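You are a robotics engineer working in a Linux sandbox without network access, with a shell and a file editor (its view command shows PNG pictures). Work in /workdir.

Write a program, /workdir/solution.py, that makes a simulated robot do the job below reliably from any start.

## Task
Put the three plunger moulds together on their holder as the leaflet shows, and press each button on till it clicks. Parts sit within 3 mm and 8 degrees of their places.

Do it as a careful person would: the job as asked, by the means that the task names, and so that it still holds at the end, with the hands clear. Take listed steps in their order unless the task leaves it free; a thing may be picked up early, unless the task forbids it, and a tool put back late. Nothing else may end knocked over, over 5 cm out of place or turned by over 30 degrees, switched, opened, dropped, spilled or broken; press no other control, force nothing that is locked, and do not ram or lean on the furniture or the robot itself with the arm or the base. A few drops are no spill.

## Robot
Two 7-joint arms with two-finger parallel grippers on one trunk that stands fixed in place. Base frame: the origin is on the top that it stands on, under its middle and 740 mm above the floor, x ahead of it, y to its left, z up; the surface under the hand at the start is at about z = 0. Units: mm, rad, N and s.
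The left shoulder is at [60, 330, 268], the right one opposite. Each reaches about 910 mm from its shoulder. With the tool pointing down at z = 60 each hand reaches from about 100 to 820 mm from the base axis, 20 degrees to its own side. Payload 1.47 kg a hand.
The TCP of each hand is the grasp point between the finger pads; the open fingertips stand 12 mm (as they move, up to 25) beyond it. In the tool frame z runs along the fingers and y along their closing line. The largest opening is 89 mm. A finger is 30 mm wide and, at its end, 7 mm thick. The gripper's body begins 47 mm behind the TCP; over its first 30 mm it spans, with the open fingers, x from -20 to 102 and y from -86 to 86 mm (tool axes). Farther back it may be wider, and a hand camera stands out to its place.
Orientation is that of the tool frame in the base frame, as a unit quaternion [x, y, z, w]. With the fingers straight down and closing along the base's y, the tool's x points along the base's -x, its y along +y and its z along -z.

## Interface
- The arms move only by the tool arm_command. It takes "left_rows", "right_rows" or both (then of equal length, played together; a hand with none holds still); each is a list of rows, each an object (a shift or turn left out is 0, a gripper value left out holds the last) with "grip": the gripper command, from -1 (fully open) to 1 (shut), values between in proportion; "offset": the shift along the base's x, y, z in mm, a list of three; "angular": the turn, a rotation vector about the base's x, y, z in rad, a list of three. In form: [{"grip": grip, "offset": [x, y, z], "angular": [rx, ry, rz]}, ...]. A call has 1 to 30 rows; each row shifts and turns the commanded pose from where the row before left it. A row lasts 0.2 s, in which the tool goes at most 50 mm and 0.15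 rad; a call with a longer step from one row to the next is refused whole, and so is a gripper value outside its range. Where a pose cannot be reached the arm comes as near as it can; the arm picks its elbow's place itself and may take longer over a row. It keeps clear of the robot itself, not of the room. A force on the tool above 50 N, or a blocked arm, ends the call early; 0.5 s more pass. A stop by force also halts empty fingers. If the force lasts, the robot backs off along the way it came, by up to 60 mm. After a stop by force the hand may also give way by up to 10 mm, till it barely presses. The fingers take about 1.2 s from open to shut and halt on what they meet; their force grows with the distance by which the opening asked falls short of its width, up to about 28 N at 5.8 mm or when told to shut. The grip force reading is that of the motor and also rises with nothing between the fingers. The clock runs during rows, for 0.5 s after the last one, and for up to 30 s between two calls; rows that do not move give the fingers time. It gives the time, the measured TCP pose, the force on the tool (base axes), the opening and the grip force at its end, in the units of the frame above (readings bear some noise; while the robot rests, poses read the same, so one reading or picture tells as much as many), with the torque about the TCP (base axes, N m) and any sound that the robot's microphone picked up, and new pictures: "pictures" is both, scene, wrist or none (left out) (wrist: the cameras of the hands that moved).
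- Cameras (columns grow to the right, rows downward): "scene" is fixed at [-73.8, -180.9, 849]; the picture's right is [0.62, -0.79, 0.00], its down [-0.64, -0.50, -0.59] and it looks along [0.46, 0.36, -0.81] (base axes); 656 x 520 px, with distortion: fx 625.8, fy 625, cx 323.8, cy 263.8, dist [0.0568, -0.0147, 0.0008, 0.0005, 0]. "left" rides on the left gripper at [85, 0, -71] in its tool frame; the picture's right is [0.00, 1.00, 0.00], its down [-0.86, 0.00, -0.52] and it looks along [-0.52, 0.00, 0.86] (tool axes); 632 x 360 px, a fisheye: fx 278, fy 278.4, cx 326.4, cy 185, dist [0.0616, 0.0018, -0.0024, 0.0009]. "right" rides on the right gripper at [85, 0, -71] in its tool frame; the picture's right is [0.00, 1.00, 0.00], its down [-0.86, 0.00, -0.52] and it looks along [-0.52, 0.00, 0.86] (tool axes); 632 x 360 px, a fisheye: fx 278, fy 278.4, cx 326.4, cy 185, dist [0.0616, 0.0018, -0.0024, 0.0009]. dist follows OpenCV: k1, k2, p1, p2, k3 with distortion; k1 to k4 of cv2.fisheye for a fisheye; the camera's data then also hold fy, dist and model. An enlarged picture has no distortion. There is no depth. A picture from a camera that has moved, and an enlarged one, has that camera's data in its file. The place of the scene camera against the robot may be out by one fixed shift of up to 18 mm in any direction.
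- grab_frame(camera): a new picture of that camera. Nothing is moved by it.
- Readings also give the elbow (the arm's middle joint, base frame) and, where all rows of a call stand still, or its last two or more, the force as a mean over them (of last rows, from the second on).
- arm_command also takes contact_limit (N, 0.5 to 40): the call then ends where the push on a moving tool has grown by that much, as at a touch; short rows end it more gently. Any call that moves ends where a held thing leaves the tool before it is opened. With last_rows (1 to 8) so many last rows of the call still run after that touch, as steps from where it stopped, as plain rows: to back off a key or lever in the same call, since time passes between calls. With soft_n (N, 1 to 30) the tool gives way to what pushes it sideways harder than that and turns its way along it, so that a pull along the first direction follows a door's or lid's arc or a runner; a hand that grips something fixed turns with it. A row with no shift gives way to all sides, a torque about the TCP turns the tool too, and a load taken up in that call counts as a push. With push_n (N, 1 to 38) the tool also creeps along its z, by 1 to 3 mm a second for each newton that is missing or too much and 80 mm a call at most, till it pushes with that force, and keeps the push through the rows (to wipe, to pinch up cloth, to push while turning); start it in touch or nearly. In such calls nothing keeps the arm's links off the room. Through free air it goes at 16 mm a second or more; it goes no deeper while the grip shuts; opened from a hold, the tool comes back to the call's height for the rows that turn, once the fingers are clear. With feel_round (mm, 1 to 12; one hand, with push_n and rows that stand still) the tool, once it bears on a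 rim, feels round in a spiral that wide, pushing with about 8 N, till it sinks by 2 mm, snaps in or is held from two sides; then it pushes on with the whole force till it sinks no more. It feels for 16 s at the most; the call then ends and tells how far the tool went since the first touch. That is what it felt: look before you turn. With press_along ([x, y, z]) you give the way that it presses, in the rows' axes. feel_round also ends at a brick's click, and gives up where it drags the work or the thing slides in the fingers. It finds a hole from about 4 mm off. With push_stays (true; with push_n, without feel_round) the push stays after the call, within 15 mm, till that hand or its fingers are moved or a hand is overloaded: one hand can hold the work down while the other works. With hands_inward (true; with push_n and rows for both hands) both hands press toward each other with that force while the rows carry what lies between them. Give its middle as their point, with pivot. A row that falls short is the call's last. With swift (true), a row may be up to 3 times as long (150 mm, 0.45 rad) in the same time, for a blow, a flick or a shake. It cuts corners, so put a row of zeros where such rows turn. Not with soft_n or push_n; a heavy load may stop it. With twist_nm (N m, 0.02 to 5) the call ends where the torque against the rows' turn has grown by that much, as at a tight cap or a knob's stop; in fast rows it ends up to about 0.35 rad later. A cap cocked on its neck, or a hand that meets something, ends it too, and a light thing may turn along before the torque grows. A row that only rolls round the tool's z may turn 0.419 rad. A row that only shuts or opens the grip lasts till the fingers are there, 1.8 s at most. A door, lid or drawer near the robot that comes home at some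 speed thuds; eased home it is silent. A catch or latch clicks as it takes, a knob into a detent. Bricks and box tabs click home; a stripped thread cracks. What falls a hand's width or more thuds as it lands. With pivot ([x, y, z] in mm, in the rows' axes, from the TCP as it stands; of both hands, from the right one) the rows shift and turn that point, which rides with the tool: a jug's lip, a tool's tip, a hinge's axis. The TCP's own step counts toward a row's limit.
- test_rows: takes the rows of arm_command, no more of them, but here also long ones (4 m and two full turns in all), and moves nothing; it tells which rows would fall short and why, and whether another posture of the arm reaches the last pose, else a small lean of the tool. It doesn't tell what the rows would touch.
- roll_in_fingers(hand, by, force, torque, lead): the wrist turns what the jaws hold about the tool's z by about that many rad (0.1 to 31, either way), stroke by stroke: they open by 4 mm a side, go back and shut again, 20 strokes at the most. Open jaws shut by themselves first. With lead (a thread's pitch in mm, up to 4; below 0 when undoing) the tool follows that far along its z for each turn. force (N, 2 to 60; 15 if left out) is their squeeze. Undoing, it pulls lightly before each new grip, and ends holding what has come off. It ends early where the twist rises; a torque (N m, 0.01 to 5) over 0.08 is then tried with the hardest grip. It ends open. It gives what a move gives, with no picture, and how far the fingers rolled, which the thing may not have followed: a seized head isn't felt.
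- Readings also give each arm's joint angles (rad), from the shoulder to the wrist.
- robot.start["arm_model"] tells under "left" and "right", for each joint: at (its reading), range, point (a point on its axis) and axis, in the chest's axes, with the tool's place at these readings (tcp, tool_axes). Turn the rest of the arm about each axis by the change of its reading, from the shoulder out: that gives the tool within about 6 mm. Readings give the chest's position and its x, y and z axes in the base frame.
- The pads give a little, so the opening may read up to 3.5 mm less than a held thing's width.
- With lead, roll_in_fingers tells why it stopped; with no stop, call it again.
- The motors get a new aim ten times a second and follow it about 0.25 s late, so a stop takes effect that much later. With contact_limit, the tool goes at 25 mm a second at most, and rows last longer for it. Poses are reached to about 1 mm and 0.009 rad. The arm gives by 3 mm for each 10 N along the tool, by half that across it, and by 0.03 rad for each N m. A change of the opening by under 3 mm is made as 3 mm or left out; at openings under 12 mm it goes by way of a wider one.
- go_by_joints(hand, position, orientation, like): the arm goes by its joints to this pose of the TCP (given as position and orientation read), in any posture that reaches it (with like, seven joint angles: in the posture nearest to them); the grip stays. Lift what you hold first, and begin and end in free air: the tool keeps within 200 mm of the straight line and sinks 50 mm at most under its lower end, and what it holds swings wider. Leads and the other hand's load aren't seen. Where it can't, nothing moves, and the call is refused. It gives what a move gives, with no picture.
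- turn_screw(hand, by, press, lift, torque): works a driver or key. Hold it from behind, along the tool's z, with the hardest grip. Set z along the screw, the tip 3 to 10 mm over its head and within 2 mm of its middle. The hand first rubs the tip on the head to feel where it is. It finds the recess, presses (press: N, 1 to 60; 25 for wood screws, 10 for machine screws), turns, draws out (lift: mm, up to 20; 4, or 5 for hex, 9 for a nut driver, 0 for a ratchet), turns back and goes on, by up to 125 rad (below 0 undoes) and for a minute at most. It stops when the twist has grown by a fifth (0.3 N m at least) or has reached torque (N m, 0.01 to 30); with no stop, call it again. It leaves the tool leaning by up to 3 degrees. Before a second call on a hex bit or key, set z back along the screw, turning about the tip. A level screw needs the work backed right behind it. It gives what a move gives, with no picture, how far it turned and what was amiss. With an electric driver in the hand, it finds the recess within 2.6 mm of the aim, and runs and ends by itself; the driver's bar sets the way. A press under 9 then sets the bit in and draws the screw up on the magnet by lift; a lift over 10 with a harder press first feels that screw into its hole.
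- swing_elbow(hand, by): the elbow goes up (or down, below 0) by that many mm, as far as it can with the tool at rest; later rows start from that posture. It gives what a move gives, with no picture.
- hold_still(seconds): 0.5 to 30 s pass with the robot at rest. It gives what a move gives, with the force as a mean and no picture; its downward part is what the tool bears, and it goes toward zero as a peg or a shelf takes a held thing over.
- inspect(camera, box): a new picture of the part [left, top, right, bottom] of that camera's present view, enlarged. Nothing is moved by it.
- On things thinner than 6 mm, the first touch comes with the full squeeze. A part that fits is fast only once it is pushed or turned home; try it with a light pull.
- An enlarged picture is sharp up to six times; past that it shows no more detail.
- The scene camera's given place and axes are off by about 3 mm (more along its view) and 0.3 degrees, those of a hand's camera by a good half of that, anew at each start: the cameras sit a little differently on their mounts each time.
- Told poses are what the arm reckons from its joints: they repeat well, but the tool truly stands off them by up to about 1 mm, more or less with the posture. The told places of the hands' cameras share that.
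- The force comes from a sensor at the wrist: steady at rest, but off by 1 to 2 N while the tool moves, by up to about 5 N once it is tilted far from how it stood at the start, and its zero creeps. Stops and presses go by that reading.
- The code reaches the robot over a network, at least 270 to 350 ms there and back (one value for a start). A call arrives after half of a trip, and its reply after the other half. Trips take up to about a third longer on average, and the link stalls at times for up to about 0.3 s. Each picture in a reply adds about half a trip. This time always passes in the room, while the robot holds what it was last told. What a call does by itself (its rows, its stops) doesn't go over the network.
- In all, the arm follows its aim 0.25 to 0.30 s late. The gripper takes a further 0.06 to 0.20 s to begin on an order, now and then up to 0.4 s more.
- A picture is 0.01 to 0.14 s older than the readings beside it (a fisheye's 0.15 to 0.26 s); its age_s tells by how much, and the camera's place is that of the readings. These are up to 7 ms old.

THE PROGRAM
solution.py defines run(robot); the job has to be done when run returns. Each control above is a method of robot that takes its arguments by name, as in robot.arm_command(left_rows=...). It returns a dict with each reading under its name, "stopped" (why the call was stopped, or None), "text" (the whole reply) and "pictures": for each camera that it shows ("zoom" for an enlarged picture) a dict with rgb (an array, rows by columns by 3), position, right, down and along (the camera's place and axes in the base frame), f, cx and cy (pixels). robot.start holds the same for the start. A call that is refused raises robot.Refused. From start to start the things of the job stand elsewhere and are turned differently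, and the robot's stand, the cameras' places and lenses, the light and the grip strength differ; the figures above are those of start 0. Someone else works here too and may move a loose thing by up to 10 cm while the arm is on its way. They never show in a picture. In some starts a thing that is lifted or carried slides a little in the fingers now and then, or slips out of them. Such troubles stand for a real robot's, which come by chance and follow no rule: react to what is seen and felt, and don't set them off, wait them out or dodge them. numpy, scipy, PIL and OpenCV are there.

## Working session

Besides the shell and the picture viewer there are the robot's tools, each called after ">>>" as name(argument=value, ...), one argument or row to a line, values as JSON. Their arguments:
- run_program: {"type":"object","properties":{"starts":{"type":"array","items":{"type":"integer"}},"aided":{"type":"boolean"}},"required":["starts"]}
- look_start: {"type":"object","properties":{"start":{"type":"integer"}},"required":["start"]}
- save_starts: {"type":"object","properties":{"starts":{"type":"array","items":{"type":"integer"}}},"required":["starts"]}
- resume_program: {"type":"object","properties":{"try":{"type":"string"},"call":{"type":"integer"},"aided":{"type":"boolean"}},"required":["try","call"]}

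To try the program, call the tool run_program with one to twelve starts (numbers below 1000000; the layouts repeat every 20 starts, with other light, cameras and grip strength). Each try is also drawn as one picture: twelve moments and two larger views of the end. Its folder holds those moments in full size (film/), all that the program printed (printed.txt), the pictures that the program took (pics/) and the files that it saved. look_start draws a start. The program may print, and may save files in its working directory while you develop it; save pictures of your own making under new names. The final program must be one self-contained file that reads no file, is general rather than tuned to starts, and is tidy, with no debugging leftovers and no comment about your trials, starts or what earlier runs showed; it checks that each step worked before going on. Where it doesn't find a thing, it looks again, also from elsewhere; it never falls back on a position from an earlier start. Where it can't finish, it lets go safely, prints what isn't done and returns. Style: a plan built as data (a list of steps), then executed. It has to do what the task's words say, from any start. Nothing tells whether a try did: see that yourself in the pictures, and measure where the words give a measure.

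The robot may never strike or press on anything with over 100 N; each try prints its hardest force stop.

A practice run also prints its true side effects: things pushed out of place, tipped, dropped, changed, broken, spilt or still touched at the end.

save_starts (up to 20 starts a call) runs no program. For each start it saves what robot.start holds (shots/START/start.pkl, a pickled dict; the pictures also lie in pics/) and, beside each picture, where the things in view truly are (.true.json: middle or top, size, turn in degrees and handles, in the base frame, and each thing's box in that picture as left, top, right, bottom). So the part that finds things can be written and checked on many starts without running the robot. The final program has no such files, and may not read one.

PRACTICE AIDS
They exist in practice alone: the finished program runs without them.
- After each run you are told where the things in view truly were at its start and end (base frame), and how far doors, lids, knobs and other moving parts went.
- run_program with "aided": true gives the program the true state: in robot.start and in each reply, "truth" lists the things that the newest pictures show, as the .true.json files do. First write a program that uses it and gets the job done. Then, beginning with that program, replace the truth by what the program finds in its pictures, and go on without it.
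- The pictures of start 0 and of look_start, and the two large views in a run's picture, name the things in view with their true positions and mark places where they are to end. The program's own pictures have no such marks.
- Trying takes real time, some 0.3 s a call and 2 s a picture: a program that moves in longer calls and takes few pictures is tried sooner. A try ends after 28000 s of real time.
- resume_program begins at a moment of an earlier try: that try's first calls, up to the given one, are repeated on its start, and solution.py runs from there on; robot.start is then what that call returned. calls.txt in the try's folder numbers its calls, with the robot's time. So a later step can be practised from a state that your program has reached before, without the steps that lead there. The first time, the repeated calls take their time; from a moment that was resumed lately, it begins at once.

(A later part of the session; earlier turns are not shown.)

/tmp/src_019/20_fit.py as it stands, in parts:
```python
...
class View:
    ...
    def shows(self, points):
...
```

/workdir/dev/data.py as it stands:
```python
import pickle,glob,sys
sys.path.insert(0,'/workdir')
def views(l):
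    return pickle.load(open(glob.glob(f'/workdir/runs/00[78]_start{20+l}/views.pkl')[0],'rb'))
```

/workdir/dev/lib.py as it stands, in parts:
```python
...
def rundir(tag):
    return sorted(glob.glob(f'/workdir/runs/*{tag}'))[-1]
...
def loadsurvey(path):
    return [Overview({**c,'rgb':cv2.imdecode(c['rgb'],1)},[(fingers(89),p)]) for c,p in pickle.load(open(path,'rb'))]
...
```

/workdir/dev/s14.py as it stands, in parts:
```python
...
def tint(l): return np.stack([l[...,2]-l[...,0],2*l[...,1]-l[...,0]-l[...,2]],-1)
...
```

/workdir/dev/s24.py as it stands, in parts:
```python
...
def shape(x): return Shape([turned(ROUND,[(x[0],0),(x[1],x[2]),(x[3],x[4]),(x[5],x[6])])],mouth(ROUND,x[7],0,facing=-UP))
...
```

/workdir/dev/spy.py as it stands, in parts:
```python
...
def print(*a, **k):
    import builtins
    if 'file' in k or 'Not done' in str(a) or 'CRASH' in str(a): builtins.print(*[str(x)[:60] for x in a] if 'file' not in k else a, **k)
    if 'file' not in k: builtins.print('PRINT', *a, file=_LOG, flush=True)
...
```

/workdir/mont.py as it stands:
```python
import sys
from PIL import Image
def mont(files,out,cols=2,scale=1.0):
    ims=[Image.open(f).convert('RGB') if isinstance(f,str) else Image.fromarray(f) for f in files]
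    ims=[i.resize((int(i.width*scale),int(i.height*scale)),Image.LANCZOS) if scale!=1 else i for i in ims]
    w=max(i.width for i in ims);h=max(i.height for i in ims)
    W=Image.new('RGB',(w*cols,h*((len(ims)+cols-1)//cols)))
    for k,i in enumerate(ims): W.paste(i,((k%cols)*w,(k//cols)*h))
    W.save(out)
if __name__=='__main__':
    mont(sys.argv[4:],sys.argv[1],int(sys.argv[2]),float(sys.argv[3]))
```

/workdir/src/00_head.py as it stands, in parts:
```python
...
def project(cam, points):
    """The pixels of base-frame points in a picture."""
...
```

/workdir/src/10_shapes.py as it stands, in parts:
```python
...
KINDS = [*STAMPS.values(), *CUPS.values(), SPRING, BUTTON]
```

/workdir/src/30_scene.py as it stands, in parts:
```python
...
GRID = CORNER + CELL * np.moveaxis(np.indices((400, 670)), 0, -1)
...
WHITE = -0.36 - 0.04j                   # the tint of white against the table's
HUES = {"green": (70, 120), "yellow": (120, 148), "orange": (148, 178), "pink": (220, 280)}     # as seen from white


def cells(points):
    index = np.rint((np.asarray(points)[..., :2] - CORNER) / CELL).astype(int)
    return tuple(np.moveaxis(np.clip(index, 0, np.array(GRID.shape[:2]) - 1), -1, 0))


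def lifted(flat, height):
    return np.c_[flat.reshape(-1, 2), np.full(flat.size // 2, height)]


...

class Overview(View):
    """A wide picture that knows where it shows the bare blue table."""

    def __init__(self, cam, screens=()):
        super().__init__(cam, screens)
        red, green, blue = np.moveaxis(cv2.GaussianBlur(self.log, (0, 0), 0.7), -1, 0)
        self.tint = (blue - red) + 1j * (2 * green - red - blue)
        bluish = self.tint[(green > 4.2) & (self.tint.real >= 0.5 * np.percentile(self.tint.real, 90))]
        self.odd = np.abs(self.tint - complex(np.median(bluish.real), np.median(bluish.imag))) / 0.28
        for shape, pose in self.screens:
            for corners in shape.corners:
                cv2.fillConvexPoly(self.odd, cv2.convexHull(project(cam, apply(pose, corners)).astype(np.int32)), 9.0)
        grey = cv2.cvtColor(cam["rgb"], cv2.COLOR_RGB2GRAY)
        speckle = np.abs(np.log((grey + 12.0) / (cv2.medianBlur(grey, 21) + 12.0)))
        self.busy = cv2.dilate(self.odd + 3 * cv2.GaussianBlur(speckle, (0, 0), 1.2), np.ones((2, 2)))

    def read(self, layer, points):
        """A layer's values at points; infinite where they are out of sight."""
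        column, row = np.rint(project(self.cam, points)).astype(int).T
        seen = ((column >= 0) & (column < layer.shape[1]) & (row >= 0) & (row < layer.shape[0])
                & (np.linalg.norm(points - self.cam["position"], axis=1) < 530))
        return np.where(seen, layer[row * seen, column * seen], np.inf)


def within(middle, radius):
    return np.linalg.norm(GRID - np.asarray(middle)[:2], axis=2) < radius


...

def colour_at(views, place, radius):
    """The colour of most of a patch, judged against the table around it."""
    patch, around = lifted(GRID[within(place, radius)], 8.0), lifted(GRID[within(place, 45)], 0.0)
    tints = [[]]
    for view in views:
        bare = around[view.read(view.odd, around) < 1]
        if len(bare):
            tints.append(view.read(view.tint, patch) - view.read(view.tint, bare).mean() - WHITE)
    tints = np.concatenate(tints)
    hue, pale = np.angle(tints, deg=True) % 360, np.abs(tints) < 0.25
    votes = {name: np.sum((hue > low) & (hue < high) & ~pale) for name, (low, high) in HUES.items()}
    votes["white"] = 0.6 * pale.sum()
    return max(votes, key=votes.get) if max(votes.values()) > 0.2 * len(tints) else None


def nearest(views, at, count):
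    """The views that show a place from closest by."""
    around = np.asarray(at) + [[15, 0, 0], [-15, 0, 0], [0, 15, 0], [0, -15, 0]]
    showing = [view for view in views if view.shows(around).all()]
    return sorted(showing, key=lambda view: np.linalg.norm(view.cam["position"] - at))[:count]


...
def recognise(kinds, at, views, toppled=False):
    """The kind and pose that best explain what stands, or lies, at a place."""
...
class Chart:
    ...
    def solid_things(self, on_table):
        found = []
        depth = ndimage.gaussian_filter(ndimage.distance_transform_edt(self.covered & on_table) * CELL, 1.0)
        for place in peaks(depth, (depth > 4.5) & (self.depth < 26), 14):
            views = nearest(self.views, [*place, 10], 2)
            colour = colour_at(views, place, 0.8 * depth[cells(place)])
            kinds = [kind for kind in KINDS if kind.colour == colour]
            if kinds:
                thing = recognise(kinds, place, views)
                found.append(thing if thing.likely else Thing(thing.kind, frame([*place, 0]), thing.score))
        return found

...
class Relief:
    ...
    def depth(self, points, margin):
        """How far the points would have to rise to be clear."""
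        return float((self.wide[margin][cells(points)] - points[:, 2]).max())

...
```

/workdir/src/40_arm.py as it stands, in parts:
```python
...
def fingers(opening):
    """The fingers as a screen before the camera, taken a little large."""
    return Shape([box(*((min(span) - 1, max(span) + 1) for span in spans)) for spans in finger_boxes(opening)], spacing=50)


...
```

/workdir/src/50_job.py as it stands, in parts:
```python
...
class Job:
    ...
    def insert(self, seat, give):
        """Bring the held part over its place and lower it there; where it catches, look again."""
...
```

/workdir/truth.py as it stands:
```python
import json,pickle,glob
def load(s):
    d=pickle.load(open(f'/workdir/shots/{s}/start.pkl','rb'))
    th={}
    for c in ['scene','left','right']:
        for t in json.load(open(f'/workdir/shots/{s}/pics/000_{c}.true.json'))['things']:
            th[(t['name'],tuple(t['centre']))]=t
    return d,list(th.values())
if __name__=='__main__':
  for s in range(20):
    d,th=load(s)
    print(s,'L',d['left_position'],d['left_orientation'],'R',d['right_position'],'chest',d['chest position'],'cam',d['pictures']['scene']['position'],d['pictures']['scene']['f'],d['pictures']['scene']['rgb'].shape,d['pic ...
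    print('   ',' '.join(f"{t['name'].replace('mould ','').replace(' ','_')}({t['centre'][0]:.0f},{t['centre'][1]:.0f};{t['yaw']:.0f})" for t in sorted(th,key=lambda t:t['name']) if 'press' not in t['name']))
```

```bash
cd /workdir && cat dev/lib.py dev/spy.py dev/s15.py dev/s28.py dev/s30.py dev/rep.py; ls runs | tail -60; nproc
```

```text
import glob,sys,pickle,time
sys.path.insert(0,'/workdir');sys.path.insert(0,'/workdir/dev')
for _f in sorted(glob.glob('/workdir/src/*.py')): exec(compile(open(_f).read(),_f,'exec'))
from mont import mont
from data import views as survey_views
np.set_printoptions(precision=2,suppress=True,linewidth=160)
def draw(view,items,im=None,col=(255,0,0),r=0):
    im=(view.cam['rgb'] if im is None else im).copy()
    for shape,pose in items:
        s=shape.outline(apply(np.linalg.inv(pose),view.cam['position'])); P=apply(pose,shape.points[s>0]); P=P[view.shows(P)]
        for u in project(view.cam,P) if len(P) else []: cv2.circle(im,(int(round(u[0])),int(round(u[1]))),r,col,-1)
    return im
def L(run,n):
    d=pickle.load(open(f'/workdir/runs/{run}/{n}.pkl','rb')); return d['cam'],d['r']
def desc(p): return np.r_[p[:3,3],bearing(p[:3,0]),tilt(p)]
R_,S_,H_=SEATS
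LENS=np.array([85.3,0,-70.8])
def tool_of(cam):
    c,s=np.cos(np.radians(31.16)),np.sin(np.radians(31.16))
    y=cam['right']; z=unit(c*cam['along']-s*cam['down']); x=np.cross(y,z)
    T=np.eye(4);T[:3,:3]=np.c_[x,y,z];T[:3,3]=cam['position']-T[:3,:3]@LENS;return T
KN={k.name:k for k in KINDS}
def rundir(tag):
    return sorted(glob.glob(f'/workdir/runs/*{tag}'))[-1]
def loadfit(path):
    d=pickle.load(open(path,'rb')); d['cam']['rgb']=cv2.imdecode(d['cam']['rgb'],1)
    d['view']=View(d['cam'],[(KN[n].shape if isinstance(n,str) else fingers(n),q) for n,q in d['screens']])
    d['shape']=HOLDER if d['name']=='holder' else KN[d['name']].shape
    return d
def loadsurvey(path):
    return [Overview({**c,'rgb':cv2.imdecode(c['rgb'],1)},[(fingers(89),p)]) for c,p in pickle.load(open(path,'rb'))]
class _R:
    Refused=RuntimeError
    start=pickle.load(open('/workdir/shots/0/start.pkl','rb'))
def offline(path):
    j=Job(_R); c=Chart(loadsurvey(path)); j.holder=c.holder(); j.loose=c.things(j.holder); j.clutter=c.clutter(j.holder,[t for t in j.loose if t.likely]); j.chart=c; return j


# ---- development instrumentation (not part of the final program)
import pickle, sys, time, traceback, os
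np.set_printoptions(precision=1, suppress=True, linewidth=200)
_LOG = open('log.txt', 'w'); _ST = {'truth': [], 'n': 0, 'depth': 0, 'r': None}
_SAB = []
def LOG(*a):
    print(*a, file=_LOG, flush=True)
def _desc(p): return np.r_[p[:3, 3], bearing(p[:3, 0]), tilt(p)]
def _caller():
    f = sys._getframe(2); out = []
    while f and len(out) < 3:
        if not f.f_code.co_name.startswith(('_', '<')) and f.f_code.co_name not in ('go', 'command', 'call'): out.append(f.f_code.co_name)
        f = f.f_back
    return '<'.join(out)
class _Spy:
    def __init__(s, robot): s._r = robot; s.start = robot.start; s.Refused = robot.Refused; s.calls = 0
    def __getattr__(s, name):
        def _call(**k):
            r = getattr(s._r, name)(**k) if not _SAB or name != 'arm_command' else _SAB[0](s._r, k, _caller()); s.calls += 1
            if r.get('truth'):
                _ST['truth'] = r['truth']
                for t in r['truth'] if name == 'grab_frame' else []:
                    z = {'stamp': (32, 42), 'cup': (15, 30), 'spring': (10, 55), 'button': (8, 74)}.get(t['name'].split()[-1])
                    key = str(t['name']) + str(t['centre'])
                    if z and key not in _ST and (t['centre'][2] not in z or t['tilt'] > 2): _ST[key] = 1; LOG('ODD', {a: b for a, b in t.items() if a != 'box'})
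            if name == 'test_rows': LOG('#%d' % s.calls, 'test', 'ok' if 'would fall short' not in r['text'] else r['text'][:260].replace('\n', ' '))
            elif 'time_s' in r and name not in ('inspect', 'grab_frame'):
                h = 'left' if 'left_rows' in k or k.get('hand') == 'left' else 'right'
                extra = {a: b for a, b in r.items() if 'sound' in a or 'heard' in a}
                snd = [l for l in r['text'].split('\n') if any(w in l for w in ('click', 'thud', 'sound', 'short', 'crack'))]
                LOG('#%d' % s.calls, 't%.0f' % r['time_s'], _caller(), h[0], np.array(r[h + '_position']), 'F', np.array(r[h + '_contact_force']), 'w', r[h + '_grip_width'], r[h + '_gripper_force'], 'E', np.array(r[h + '_elbow']).astype(int), r['stopped'] or '', extra or '', ' '.join(snd)[:200])
            return r
        return _call
_fit0 = fit
def fit(shape, pose, views, spread, axes=None, **k):
    p, s = _fit0(shape, pose, views, spread, axes, **k)
    if not isinstance(views[0], Overview) and shape is not OPEN_FINGERS:
        name = next((kd.name for kd in KINDS if kd.shape is shape), 'holder'); mid = apply(p, UP * shape.height / 2); msg = ''
        if name != 'holder':
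            T = [t for t in _ST['truth'] if name.split()[-1] in t['name']]
            if T:
                t = min(T, key=lambda t: np.linalg.norm(t['centre'] - mid)); msg = 'err %s yaw %.1f %s' % (mid - t['centre'], wrap(bearing(p[:3, 0]) - t['yaw'], 30), t['name'])
        v = views[0]
        if not hasattr(v, '_id'):
            _ST['n'] += 1; v._id = _ST['n']
            pickle.dump(dict(name=name, guess=pose, pose=p, spread=spread, axes=axes, who=_caller(), truth=_ST['truth'], cam={**v.cam, 'rgb': cv2.imencode('.jpg', v.cam['rgb'], [1, 97])[1]},
                             screens=[(next((kd.name for kd in KINDS if kd.shape is sh), None) or round(2 * (abs(sh.corners[0][:, 1]).min() + 1)), q) for sh, q in v.screens]), open('fit%03d.pkl' % v._id, 'wb'))
        if 'recognise' not in _caller(): LOG('   fit%03d' % v._id, _caller().split('<')[0], name, _desc(p), 'moved', _desc(p)[:4] - _desc(pose)[:4], 's%.2f' % s, msg)
    return p, s
fit.__doc__ = _fit0.__doc__
_rec0 = recognise
def recognise(kinds, at, views, **k):
    t = _rec0(kinds, at, views, **k)
    if not isinstance(views[0], Overview):
        T = min(_ST['truth'], key=lambda q: np.linalg.norm(q['centre'] - t.middle), default=None)
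        LOG('   fit%03d examine' % views[0]._id, k or '', t.kind.name, _desc(t.pose), 's%.2f' % t.score, T and 'err %s %s' % (t.middle - T['centre'], T['name']))
    return t
_Chart0 = Chart.__init__
def _chart(s, views):
    _ST['depth'] += 1
    pickle.dump([({**v.cam, 'rgb': cv2.imencode('.jpg', v.cam['rgb'], [1, 98])[1]}, v.screens[0][1]) for v in views], open('survey%d.pkl' % _ST['depth'], 'wb'))
    _Chart0(s, views)
Chart.__init__ = _chart
_survey0 = Job.survey
def _survey(s, *a, **k):
    _survey0(s, *a, **k); LOG('SURVEY', _desc(s.holder), ' '.join('%s(%d,%d;%d)%.2f' % (t.kind.name, *t.middle[:2], tilt(t.pose), t.score) for t in s.loose if t.likely))
Job.survey = _survey
_choose0 = Job.choose_grasp
def _choose(s, thing, *a, **k):
    LOG('==', thing.kind.name, thing.middle); r = _choose0(s, thing, *a, **k); LOG('   grasp', s.arm.name, 'price %.1f w %.1f' % r[0][:2], *['(yaw %.0f pitch %.0f)' % w[1:] for w in r[0][2:4]], 'ASIDE' * r[0].aside, 'cpu %.0f' % time.process_time()); return r
Job.choose_grasp = _choose
def print(*a, **k):
    import builtins
    if 'file' in k or 'Not done' in str(a) or 'CRASH' in str(a): builtins.print(*[str(x)[:60] for x in a] if 'file' not in k else a, **k)
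    if 'file' not in k: builtins.print('PRINT', *a, file=_LOG, flush=True)
_run0 = run
def run(robot):
    try: _run0(_Spy(robot))
    except Exception as e: LOG(traceback.format_exc()); print('CRASH', repr(e))
from lib import *
from truth import load
from multiprocessing import Pool
cv2.setNumThreads(1)
def one(p):
    s=int(p.split('start')[1].split('/')[0]); t0=time.time(); j=offline(p); dt=time.time()-t0
    T=[t for t in load(s%20)[1] if t['name'].split()[-1] in('stamp','cup','spring','button')]
    used=set(); msg=[]; lo={}
    for t in T:
        n=t['name'].replace('mould ',''); c=[x for x in j.loose if np.linalg.norm((x.middle-t['centre'])[:2])<8]
        ok=[x for x in c if x.kind.name==n or 'stamp' in n and 'stamp' in x.kind.name]; used|={id(x) for x in ok}
        if not ok: msg.append('MISS %s%s as %s'%(n,t['centre'][:2],[(x.kind.name,round(x.score,2)) for x in c]))
        else: lo[n.split()[-1]]=min(lo.get(n.split()[-1],9),ok[0].score)
    F=sorted([x for x in j.loose if id(x) not in used],key=lambda x:-x.score)
    return p.split('/')[-2]+' %.0fs '%dt+' '.join('%s%.2f'%(k[:2],v) for k,v in sorted(lo.items()))+' '+' '.join(msg)+' | %d false: '%len(F)+' '.join('%s(%d,%d)%.2f'%(x.kind.name[:3]+x.kind.name.split()[-1][:3],*x.middle[:2],x.score) for x in F[:3])
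for r in Pool(2).map(one,sorted(sum([glob.glob(f'/workdir/runs/{a}/survey2.pkl') for a in sys.argv[1:]],[]))): print(r)
from lib import *
run,n,x,y=sys.argv[1],sys.argv[2],float(sys.argv[3]),float(sys.argv[4])
j=offline(f'{rundir(run)}/survey{n}.pkl'); c=j.chart; ims=[]
for v in nearest(c.views,[x,y,10],3):
    u=project(v.cam,[x,y,10])[0].astype(int); im=np.pad(v.cam['rgb'],((50,50),(50,50),(0,0)))[u[1]:u[1]+100,u[0]:u[0]+100]; ims.append(cv2.resize(im,(400,400),interpolation=2))
i,k=cells([x,y,0]); cut=lambda m:cv2.resize(cv2.applyColorMap(np.clip(m[max(i-50,0):i+50,k-50:k+50][::-1,::-1],0,255).astype(np.uint8),cv2.COLORMAP_TURBO)[...,::-1],(400,400),interpolation=0)
ims+=[cut(np.minimum(carve(c.views,'busy',GRID,8.),1.6)*150),cut(c.covered*120+c.veiled*60+60*(bulk(c.covered,10,4)|bulk(c.veiled,16,4))),cut(j.clutter*2)]
print([(t.kind.name,t.middle.round(),round(t.score,2)) for t in j.loose if np.linalg.norm(t.middle[:2]-[x,y])<30])
mont(ims,'/workdir/pics/a.png',3,.9)
from lib import *
ims=[]
for run,n in (('020_start110',4),('020_start110',5),('020_start110',6),('020_start108',2),('020_start104',2),('020_start101',3)):
    j=offline(f'/workdir/runs/{run}/survey{n}.pkl'); m=j.relief().wide[2]
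    im=cv2.applyColorMap(np.clip(m*1.5,0,255).astype(np.uint8),cv2.COLORMAP_TURBO)[...,::-1].copy()
    i,k=cells(j.holder[:3,3]); cv2.circle(im,(int(k),int(i)),165,(255,255,255),1); cv2.circle(im,(int(k),int(i)),215,(255,255,255),1)
    ims.append(im[::-1,::-1].copy())
mont(ims,'/workdir/pics/a.png',3,.85)
import sys,glob,re
for d in sorted(glob.glob(f'/workdir/runs/{sys.argv[1]}_*'),key=lambda s:int(s.split('start')[1])):
    L=open(d+'/log.txt').read().split('\n'); n=0
    print('##',d.split('/')[-1],[l for l in L if l.startswith('#') and ' t' in l and 'test' not in l][-1].split()[:2],'snaps',sum("'snap'" in l for l in L),'stops',sum('stopped in' in l for l in L),'failedtests',sum(' test ' in l and 'test ok' not in l for l in L),'surveys',sum(l.startswith('SURVEY') for l in L))
    last=''
    for l in L:
        if l.startswith('#'): last=l.split()[0]
        if l.startswith('PRINT') and 'All three' not in l or 'Error' in l: print('   ',last,l[6:150])
        if l.startswith('ODD'): print('   ',l[:170])
        if 'thud' in l and l.startswith('#'): print('   ',l[:130])
016_start68
017_start64
018_start69
018_start74
018_start77
018_start78
018_start79
018_start80
018_start81
018_start82
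018_start84
018_start85
018_start87
018_start88
019_start100
019_start89
019_start90
019_start91
019_start92
019_start93
019_start94
019_start95
019_start96
019_start97
019_start98
019_start99
020_start101
020_start104
020_start105
020_start107
020_start108
020_start110
020_start113
020_start116
020_start119
020_start85
021_start110
021_start130
022_start100
022_start122
022_start123
022_start126
022_start131
022_start93
022_start94
022_start96
022_start97
022_start99
023_start140
023_start141
023_start142
023_start143
023_start146
023_start149
023_start151
023_start152
023_start154
023_start155
023_start157
023_start158
2
```

```bash
cd /workdir/dev && cat > s40.py <<'E'
from lib import *
run,n=sys.argv[1],sys.argv[2]
V=loadsurvey(f'{rundir(run)}/survey{n}.pkl'); ims=[]
for v in V[:int(sys.argv[3]) if len(sys.argv)>3 else 4]:
    ims+=[v.cam['rgb'],cv2.applyColorMap(np.clip(v.odd*200,0,255).astype(np.uint8),cv2.COLORMAP_TURBO)[...,::-1]]
    print((v.cam['rgb']>=250).mean(axis=(0,1)))
mont(ims,'/workdir/pics/a.png',2,.9)
E
python s40.py 023_start146 4 4
```

```text
[0.25 0.32 0.35]
[0.15 0.29 0.37]
[0.05 0.14 0.23]
[0.12 0.24 0.38]
```

View /workdir/pics/a.png

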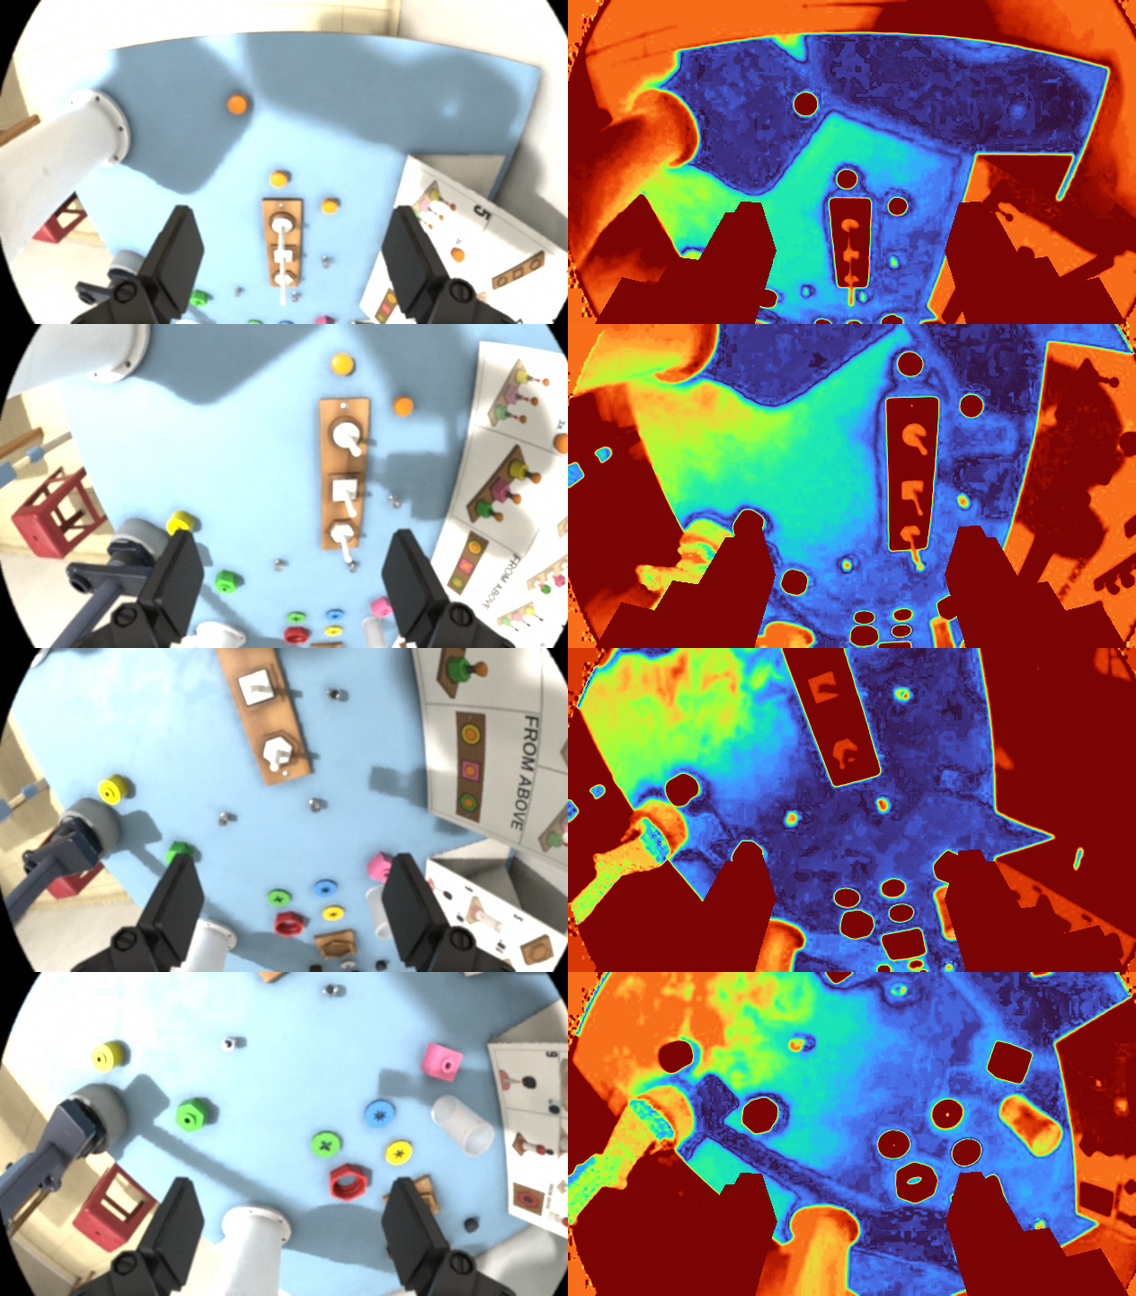

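```bash
cd /workdir/dev && cat > s41.py <<'E'
from lib import *
out=[]
for p in sorted(glob.glob('/workdir/runs/0[12][0-9]_*/survey2.pkl')):
    try: D=pickle.load(open(p,'rb'))
    except Exception as e: continue
    fr=[];br=[]
    for c,_ in D:
        im=cv2.imdecode(c['rgb'],1); P=project(c,lifted(GRID[within((250,100),230)][::7],0)).astype(int); ok=(P>=0).all(1)&(P<[632,360]).all(1); v=im[P[ok,1],P[ok,0]]
        fr.append((v>=250).mean(0)); br.append(np.median(v,0))
    out.append((np.mean(fr,0)[2],p.split('/')[-2],np.mean(fr,0),np.mean(br,0)))
out.sort(key=lambda x:-x[0]); print(len(out))
for o in out[:14]+out[-3:]: print(o[1:])
E
python s41.py; time python s15.py '023*' > /tmp/base023.txt; cat /tmp/base023.txt
```

```text
73
('018_start79', array([0., 0., 0.]), array([101.88, 122.06, 132.  ]))
('010_start46', array([nan, nan, nan]), array([nan, nan, nan]))
('012_start40', array([nan, nan, nan]), array([nan, nan, nan]))
('013_start41', array([nan, nan, nan]), array([nan, nan, nan]))
('013_start47', array([nan, nan, nan]), array([nan, nan, nan]))
('013_start48', array([nan, nan, nan]), array([nan, nan, nan]))
('013_start52', array([nan, nan, nan]), array([nan, nan, nan]))
('015_start57', array([nan, nan, nan]), array([nan, nan, nan]))
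('015_start58', array([nan, nan, nan]), array([nan, nan, nan]))
('015_start59', array([nan, nan, nan]), array([nan, nan, nan]))
('015_start61', array([nan, nan, nan]), array([nan, nan, nan]))
('015_start62', array([nan, nan, nan]), array([nan, nan, nan]))
('015_start64', array([nan, nan, nan]), array([nan, nan, nan]))
('015_start66', array([nan, nan, nan]), array([nan, nan, nan]))
('023_start155', array([0., 0., 0.]), array([111.38, 123.38, 131.31]))
('023_start157', array([0., 0., 0.]), array([ 95.12, 109.81, 117.75]))
('023_start158', array([0., 0., 0.]), array([ 88.88, 104.62, 117.25]))
023_start140 14s bu0.78 cu0.48 sp0.54 st0.44  | 5 false: roucup(342,-264)0.22 hexcup(258,-190)0.20 rousta(436,-258)0.12
023_start141 12s bu0.75 cu0.49 sp0.59 st0.41  | 7 false: roucup(342,-268)0.25 hexcup(258,-190)0.22 rousta(422,-232)0.12
023_start142 14s bu0.66 cu0.41 sp0.55 st0.33  | 4 false: roucup(344,-362)0.28 hexcup(258,-290)0.20 squsta(446,-370)0.13
023_start143 11s bu0.71 cu0.53 sp0.71 st0.35  | 6 false: roucup(342,-364)0.27 hexcup(258,-288)0.21 sprspr(82,-68)0.19
023_start146 14s bu0.72 cu0.45 sp0.55 st0.23 MISS round cup[180.0, 25.0] as [('round stamp', 0.13)] MISS button[340.0, 248.0] as [('round cup', 0.17)] MISS button[415.0, 199.0] as [('round cup', 0.15)] | 6 false: roucup(342,-314)0.25 hexcup(258,-242)0.21 roucup(340,248)0.17
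023_start149 17s bu0.67 cu0.50 sp0.60 st0.33  | 8 false: sprspr(240,-346)0.22 roucup(294,-312)0.21 sprspr(256,-160)0.19
023_start151 14s bu0.67 cu0.45 sp0.61 st0.38  | 4 false: roucup(342,-368)0.28 hexcup(258,-292)0.20 sprspr(80,-72)0.17
023_start152 14s bu0.72 cu0.58 sp0.62 st0.39  | 5 false: roucup(344,-370)0.28 hexcup(258,-292)0.23 sprspr(56,14)0.13
023_start154 13s bu0.73 cu0.52 sp0.62 st0.41  | 4 false: roucup(344,-316)0.25 hexcup(258,-242)0.20 sprspr(294,-318)0.12
023_start155 13s bu0.67 cu0.50 sp0.62 st0.41  | 6 false: roucup(344,-364)0.27 hexcup(260,-290)0.20 sprspr(96,-104)0.14
023_start157 13s bu0.75 cu0.48 sp0.67 st0.37  | 3 false: roucup(344,-364)0.27 hexcup(258,-290)0.23 squsta(446,-370)0.13
023_start158 12s bu0.79 cu0.53 sp0.57 st0.41  | 4 false: roucup(342,-316)0.25 hexcup(258,-240)0.20 sprspr(294,-320)0.10/workdir/dev/s41.py:9: RuntimeWarning: Mean of empty slice.
  fr.append((v>=250).mean(0)); br.append(np.median(v,0))
numpy/_core/_methods.py:136: RuntimeWarning: invalid value encountered in divide
  ret = um.true_divide(
numpy/_core/fromnumeric.py:3860: RuntimeWarning: Mean of empty slice.
  return _methods._mean(a, axis=axis, dtype=dtype,

real	1m21.467s
user	2m40.475s
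sys	0m0.777s
```

```bash
cd /workdir/dev && sed -i 's/        fr.append/        if len(v): fr.append/' s41.py && python s41.py; cat > s42.py <<'E'
from lib import *
out=[]
for p in sorted(glob.glob('/workdir/shots/*/start.pkl')):
    d=pickle.load(open(p,'rb')); o=[]
    for n in('left','right','scene'):
        c=d['pictures'][n]; im=c['rgb']; P=project(c,lifted(GRID[within((250,100),230)][::7],0)).astype(int); ok=(P>=0).all(1)&(P<im.shape[1::-1]).all(1); v=im[P[ok,1],P[ok,0]]
        o.append(np.median(v,0) if len(v) else 0)
    print(p.split('/')[-2],*o)
E
python s42.py | head -30
```

```text
73
('023_start146', array([0.08, 0.29, 0.43]), array([175.38, 198.62, 210.94]))
('020_start107', array([0., 0., 0.]), array([115.19, 134.88, 155.75]))
('023_start152', array([0., 0., 0.]), array([118.94, 141.12, 155.75]))
('018_start79', array([0., 0., 0.]), array([101.88, 122.06, 132.  ]))
('023_start142', array([0., 0., 0.]), array([106.12, 124.44, 130.62]))
('019_start93', array([0., 0., 0.]), array([104.5 , 125.19, 137.75]))
('013_start41', array([0.01, 0.  , 0.  ]), array([144.  , 170.69, 184.  ]))
('023_start154', array([0., 0., 0.]), array([103.06, 122.38, 133.25]))
('020_start104', array([0., 0., 0.]), array([107.38, 121.  , 132.5 ]))
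('022_start123', array([0., 0., 0.]), array([117.12, 137.62, 152.62]))
('018_start80', array([0., 0., 0.]), array([ 96.88, 110.81, 114.19]))
('022_start99', array([0., 0., 0.]), array([ 96.88, 116.5 , 128.88]))
('023_start141', array([0., 0., 0.]), array([ 93.25, 113.12, 123.62]))
('023_start143', array([0., 0., 0.]), array([114.  , 131.38, 140.12]))
('023_start155', array([0., 0., 0.]), array([111.38, 123.38, 131.31]))
('023_start157', array([0., 0., 0.]), array([ 95.12, 109.81, 117.75]))
('023_start158', array([0., 0., 0.]), array([ 88.88, 104.62, 117.25]))
0 [71.5 79.  80. ] [62. 75. 77.] [66. 73. 79.]
1 [61. 75. 82.] [66. 71. 75.] [ 87. 104. 113.]
10 [133. 161. 179.] [130. 154. 169.] [118. 145. 162.]
11 [134. 151. 160.] [126. 152. 167.] [143. 157. 162.]
12 [121. 139. 146.] [125. 140. 148.] [152. 165. 168.]
13 [63. 76. 82.] [70. 86. 95.] [103. 123. 131.]
14 [64. 73. 74.] [87. 96. 99.] [103. 127. 119.]
15 [ 90. 114. 133.] [105. 134. 153.] [124. 141. 145.]
16 [51. 58. 57.] [60. 72. 72.] [ 87. 104. 106.]
17 [78. 86. 92.] [ 77.  94. 105.] [77. 91. 98.]
18 [79. 79. 84.] [87. 86. 89.] [80. 86. 85.]
19 [74. 85. 88.] [ 92. 102. 102.] [ 98. 109. 116.]
2 [113. 135. 149.] [109. 127. 136.] [118. 141. 150.]
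3 [114. 134. 148.] [118. 142. 156.] [133. 162. 180.]
4 [64. 80. 94.] [ 91. 113. 137.] [55. 68. 81.]
5 [100. 117. 130.] [108. 123. 136.] [131. 144. 154.]
6 [86. 94. 99.] [92. 88. 74.] [79. 82. 82.]
7 [108. 130. 145.] [103. 127. 130.] [ 98. 120. 135.]
8 [82. 90. 93.] [71. 84. 85.] [81. 93. 92.]
9 [111. 138. 160.] [102. 127. 157.] [126. 153. 176.]
```

```bash
cd /workdir && cp -r src /tmp/src_023 && python - <<'E'
import sys; sys.path.insert(0,'/tmp'); from sub import sub
f='src/30_scene.py'
sub(f,'''HUES = {"green": (70, 120), "yellow": (120, 148), "orange": (148, 178), "pink": (220, 280)}     # as seen from white
''','''HUES = {"green": (70, 120), "yellow": (120, 148), "orange": (148, 178), "pink": (220, 280)}     # as seen from white
WARM = {"white", "yellow", "orange"}    # colours that look alike where a picture is burnt out
''')
sub(f,'''class Overview(View):
    """A wide picture that knows where it shows the bare blue table."""

    def __init__(self, cam, screens=()):
        super().__init__(cam, screens)
        red, green, blue = np.moveaxis(cv2.GaussianBlur(self.log, (0, 0), 0.7), -1, 0)
        self.tint = (blue - red) + 1j * (2 * green - red - blue)
        bluish = self.tint[(green > 4.2) & (self.tint.real >= 0.5 * np.percentile(self.tint.real, 90))]
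        self.odd = np.abs(self.tint - complex(np.median(bluish.real), np.median(bluish.imag))) / 0.28
''','''def tint_of(log):
    """A colour without its brightness, as a complex number."""
    red, green, blue = np.moveaxis(log, -1, 0)
    return (blue - red) + 1j * (2 * green - red - blue)


class Overview(View):
    """A wide picture that knows where it shows the bare blue table."""

    def __init__(self, cam, screens=()):
        super().__init__(cam, screens)
        log = cv2.GaussianBlur(self.log, (0, 0), 0.7)
        over_red, burnt = log - log[..., :1], log > np.log(260)
        lit = (log[..., 1] > 4.2) & ~burnt.any(axis=2)
        table = np.median(over_red[lit & (over_red[..., 2] >= 0.5 * np.percentile(over_red[..., 2], 90))], axis=0)
        self.glare = burnt[..., 0]
        self.tint = tint_of(np.where(burnt & ~self.glare[..., None], np.maximum(over_red, table), over_red))
        self.odd = np.abs(self.tint - tint_of(table)) / 0.28
''')
sub(f,'''def colour_at(views, place, radius):
    """The colour of most of a patch, judged against the table around it."""''','''def colours_at(views, place, radius):
    """The colours that a patch may have, judged against the table around it."""''')
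sub(f,'''    return max(votes, key=votes.get) if max(votes.values()) > 0.2 * len(tints) else None
''','''    colours = {name for name in votes if votes[name] == max(votes.values()) > 0.2 * len(tints)}
    glaring = any(np.mean(view.read(view.glare, patch) == 1) > 0.3 for view in views)
    return WARM if glaring and colours & WARM else colours
''')
sub(f,'''            colour = colour_at(views, place, 0.8 * depth[cells(place)])
            kinds = [kind for kind in KINDS if kind.colour == colour]
''','''            colours = colours_at(views, place, 0.8 * depth[cells(place)])
            kinds = [kind for kind in KINDS if kind.colour in colours]
''')
E
cd dev; python s40.py 023_start146 4 4; python s15.py '023_start146' '023_start152'
```

```text
[0.25 0.32 0.35]
[0.15 0.29 0.37]
[0.05 0.14 0.23]
[0.12 0.24 0.38]
023_start146 20s bu0.72 cu0.24 sp0.56 st0.32 MISS hexagon stamp[242.0, 16.0] as [('button', 0.24)] | 4 false: butbut(349,-307)0.48 butbut(242,14)0.24 hexcup(258,-240)0.20
023_start152 18s bu0.72 cu0.58 sp0.62 st0.39  | 5 false: roucup(344,-370)0.28 hexcup(258,-292)0.23 sprspr(56,14)0.13
```

View /workdir/pics/a.png

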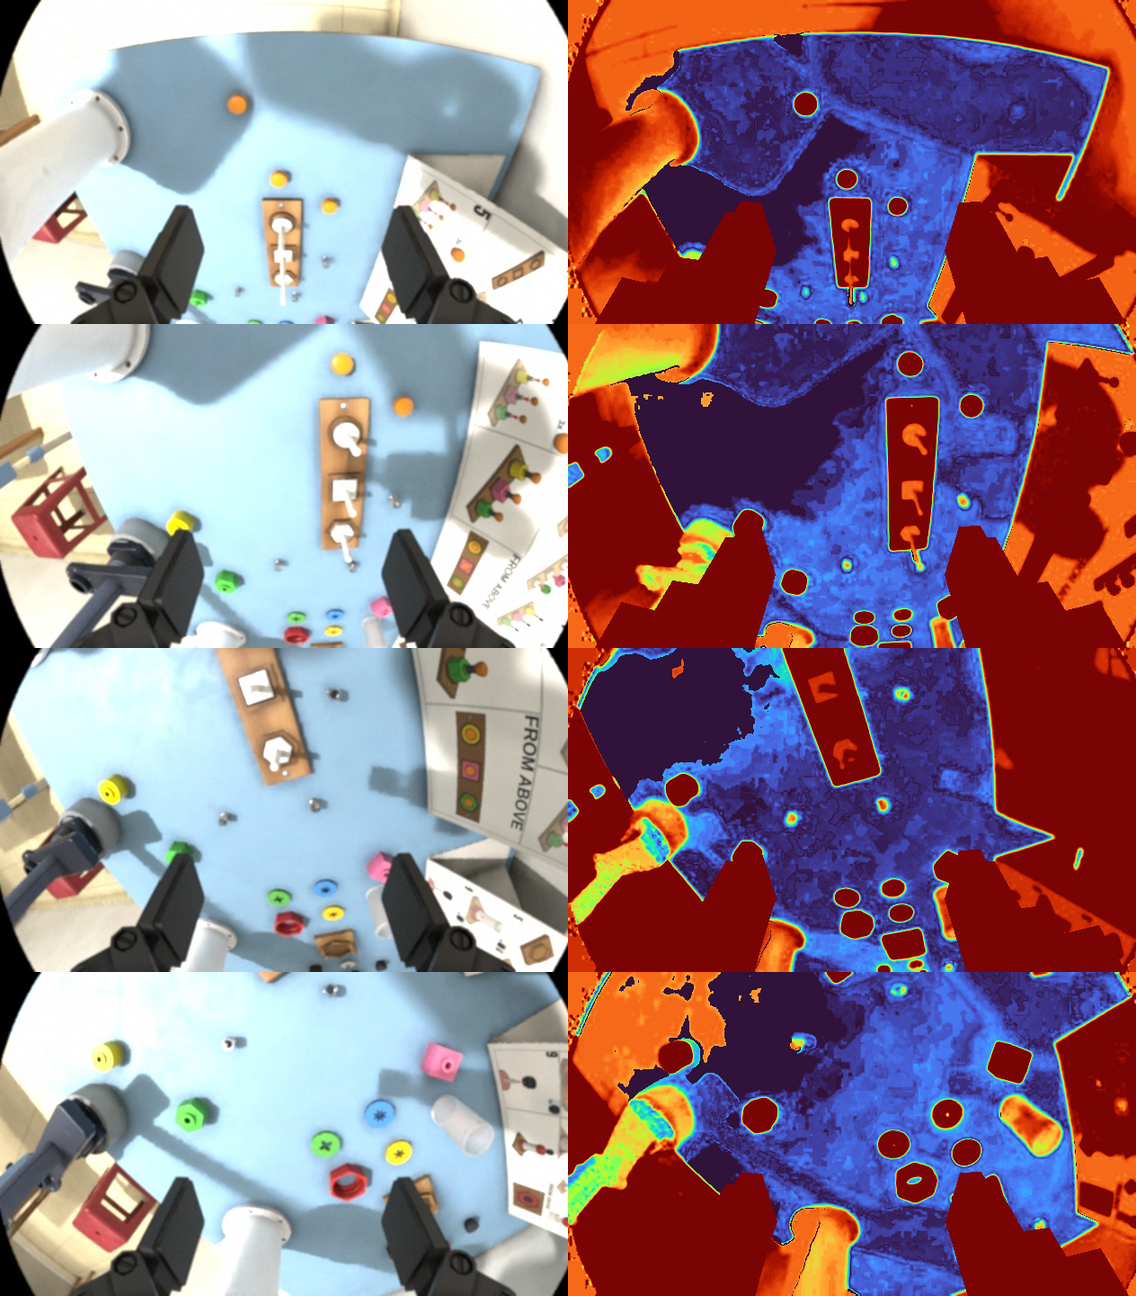

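```bash
cd /workdir/dev && cat > s43.py <<'E'
from lib import *
V=loadsurvey(f'{rundir("023_start146")}/survey2.pkl'); ims=[]
for at in ([180,25],[242,16],[340,248],[349,-307]):
    vs=nearest(V,[*at,10],4); print(at)
    for v in vs:
        u=project(v.cam,[*at,10])[0].astype(int); im=np.pad(v.cam['rgb'],((40,40),(40,40),(0,0)))[u[1]:u[1]+80,u[0]:u[0]+80]; ims.append(cv2.resize(im,(240,240),interpolation=2))
        P=lifted(GRID[within(at,40)],0)
        t=recognise([k for k in KINDS if k.colour in WARM],at,[v])
        print('  ',round(np.linalg.norm(v.cam['position']-[*at,10])),'glare %.2f'%np.mean(v.read(v.glare,P)==1),colours_at([v],at,10),t.kind.name,round(t.score,2))
    ims+=[ims[0]*0]*(4-len(vs))
mont(ims,'/workdir/pics/a.png',4,1)
E
python s43.py
```

```text
[180, 25]
   337 glare 0.35 {'yellow', 'orange', 'white'} round cup 0.24
   337 glare 0.40 {'yellow', 'orange', 'white'} round cup 0.25
   371 glare 0.19 {'yellow', 'orange', 'white'} button 0.46
   403 glare 0.11 {'yellow'} round cup 0.43
[242, 16]
   310 glare 0.24 {'yellow', 'orange', 'white'} button 0.23
   317 glare 0.12 {'yellow', 'orange', 'white'} round stamp 0.28
   341 glare 0.08 {'yellow', 'orange', 'white'} round stamp 0.41
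   395 glare 0.00 {'white'} round stamp 0.5
[340, 248]
   292 glare 0.07 {'yellow', 'orange', 'white'} button 0.82
   292 glare 0.07 {'yellow', 'orange', 'white'} button 0.77
   343 glare 0.03 {'yellow', 'orange', 'white'} button 0.79
   360 glare 0.00 {'orange'} button 0.76
[349, -307]
   392 glare 0.19 {'yellow', 'orange', 'white'} button 0.51
   509 glare 0.07 {'yellow', 'orange', 'white'} button 0.47
   657 glare 0.00 set() button 0.35
```

View /workdir/pics/a.png

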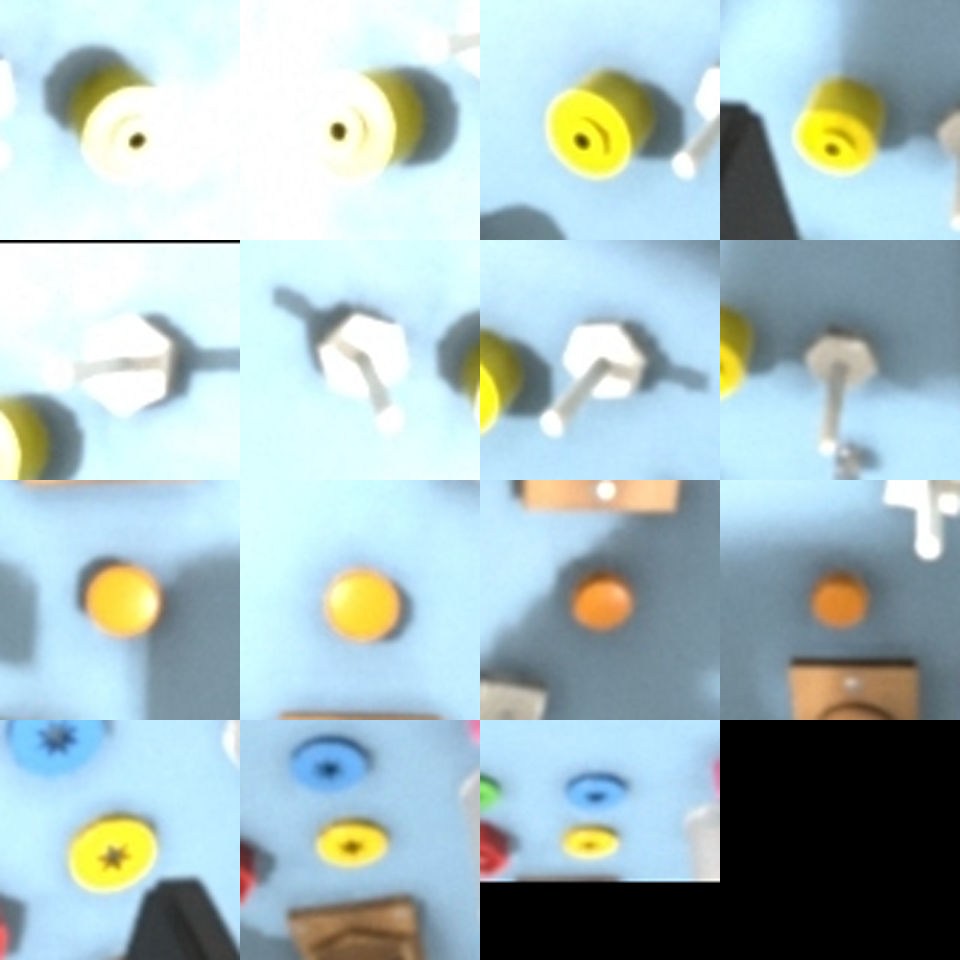

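```bash
cd /workdir && python - <<'E'
import sys; sys.path.insert(0,'/tmp'); from sub import sub
f='src/30_scene.py'
sub(f,'''WARM = {"white", "yellow", "orange"}    # colours that look alike where a picture is burnt out
''','')
sub(f,'''        self.glare = burnt[..., 0]
        self.tint = tint_of(np.where(burnt & ~self.glare[..., None], np.maximum(over_red, table), over_red))
''','''        self.glare = burnt.any(axis=2)
        # A burnt-out green or blue may truly be as bright as the table's.
        self.tint = tint_of(np.where(burnt & ~burnt[..., :1], np.maximum(over_red, table), over_red))
''')
sub(f,'''def colours_at(views, place, radius):
    """The colours that a patch may have, judged against the table around it."""''','''def colour_at(views, place, radius):
    """The colour of most of a patch, judged against the table around it."""''')
sub(f,'''    colours = {name for name in votes if votes[name] == max(votes.values()) > 0.2 * len(tints)}
    glaring = any(np.mean(view.read(view.glare, patch) == 1) > 0.3 for view in views)
    return WARM if glaring and colours & WARM else colours
''','''    return max(votes, key=votes.get) if max(votes.values()) > 0.2 * len(tints) else None
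''')
sub(f,'''            colours = colours_at(views, place, 0.8 * depth[cells(place)])
            kinds = [kind for kind in KINDS if kind.colour in colours]
''','''            colour = colour_at(views, place, 0.8 * depth[cells(place)])
            kinds = [kind for kind in KINDS if kind.colour == colour]
''')
sub(f,'''    """The views that show a place from closest by."""
    around = np.asarray(at) + [[15, 0, 0], [-15, 0, 0], [0, 15, 0], [0, -15, 0]]
    showing = [view for view in views if view.shows(around).all()]
    return sorted(showing, key=lambda view: np.linalg.norm(view.cam["position"] - at))[:count]
''','''    """The views that show a place from closest by and with the least glare."""
    def fault(view):
        return np.linalg.norm(view.cam["position"] - at) * (1 + 0.7 * np.mean(view.read(view.glare, around) > 0))

    around = lifted(GRID[within(at, 15)], at[2])
    return sorted((view for view in views if view.shows(around).all()), key=fault)[:count]
''')
E
cd dev; cat > s44.py <<'E'
# detector under synthetic over/under exposure
from lib import *
import lib
from truth import load
from multiprocessing import Pool
cv2.setNumThreads(1)
G=float(sys.argv[1])
def ls(path):
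    return [Overview({**c,'rgb':np.clip(cv2.imdecode(c['rgb'],1)*G,0,255).astype(np.uint8)},[(fingers(89),p)]) for c,p in pickle.load(open(path,'rb'))]
lib.loadsurvey=ls
sys.argv=sys.argv[1:]
exec(open('s15.py').read().split('cv2.setNumThreads(1)')[1])
E
python s15.py '023*' ; echo; python s44.py 1.6 '023_start15*'
```

```text
023_start140 14s bu0.80 cu0.48 sp0.55 st0.44  | 5 false: roucup(342,-264)0.22 hexcup(258,-190)0.20 rousta(436,-258)0.12
023_start141 15s bu0.75 cu0.49 sp0.60 st0.41  | 7 false: roucup(342,-268)0.25 hexcup(258,-190)0.22 rousta(422,-232)0.12
023_start142 13s bu0.66 cu0.41 sp0.55 st0.33  | 4 false: roucup(344,-362)0.28 hexcup(258,-290)0.20 squsta(446,-370)0.13
023_start143 14s bu0.71 cu0.52 sp0.71 st0.35  | 6 false: roucup(342,-364)0.27 hexcup(258,-288)0.21 sprspr(82,-68)0.19
023_start146 14s bu0.72 cu0.43 sp0.56 st0.31  | 3 false: roucup(342,-314)0.25 hexcup(258,-240)0.20 rousta(436,-306)0.14
023_start149 17s bu0.67 cu0.50 sp0.60 st0.33  | 8 false: sprspr(240,-346)0.22 roucup(294,-312)0.21 sprspr(246,-316)0.19
023_start151 15s bu0.67 cu0.45 sp0.60 st0.38  | 4 false: roucup(342,-368)0.28 hexcup(258,-292)0.20 sprspr(80,-72)0.16
023_start152 14s bu0.72 cu0.58 sp0.62 st0.43  | 5 false: roucup(344,-370)0.28 hexcup(258,-292)0.23 sprspr(56,14)0.13
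023_start154 17s bu0.73 cu0.52 sp0.62 st0.41  | 4 false: roucup(344,-316)0.25 hexcup(258,-242)0.20 sprspr(294,-318)0.13
023_start155 15s bu0.67 cu0.50 sp0.62 st0.41  | 6 false: roucup(344,-364)0.26 hexcup(260,-290)0.20 sprspr(96,-104)0.14
023_start157 17s bu0.75 cu0.48 sp0.67 st0.37  | 3 false: roucup(344,-364)0.27 hexcup(258,-290)0.23 squsta(446,-370)0.13
023_start158 15s bu0.79 cu0.53 sp0.57 st0.41  | 4 false: roucup(342,-316)0.25 hexcup(258,-240)0.20 sprspr(294,-320)0.10

023_start151 13s cu0.48 sp0.54 st0.33 MISS button[193.0, 43.0] as [('round cup', 0.15)] MISS button[221.0, -97.0] as [('round cup', 0.18)] MISS button[427.0, -21.0] as [('round cup', 0.18)] | 6 false: roucup(342,-368)0.27 hexcup(258,-292)0.20 roucup(426,-22)0.18
023_start152 15s cu0.52 sp0.64 st0.30 MISS button[418.0, -45.0] as [('round cup', 0.14)] MISS button[202.0, -71.0] as [('round cup', 0.14)] MISS button[289.0, -94.0] as [('round cup', 0.16)] | 18 false: roucup(344,-370)0.26 sprspr(28,-96)0.21 hexcup(258,-292)0.20
023_start154 15s bu0.68 cu0.46 sp0.61 st0.37  | 6 false: roucup(344,-316)0.23 hexcup(258,-240)0.20 sprspr(294,-320)0.15
023_start155 14s bu0.69 cu0.48 sp0.67 st0.37  | 7 false: roucup(346,-364)0.26 hexcup(260,-290)0.20 rousta(440,-348)0.15
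023_start157 18s bu0.70 cu0.46 sp0.75 st0.42  | 6 false: roucup(344,-364)0.26 hexcup(258,-290)0.23 sprspr(82,-68)0.18
023_start158 16s bu0.74 cu0.52 sp0.65 st0.41  | 6 false: roucup(342,-316)0.25 hexcup(258,-240)0.20 sprspr(78,-72)0.19
```

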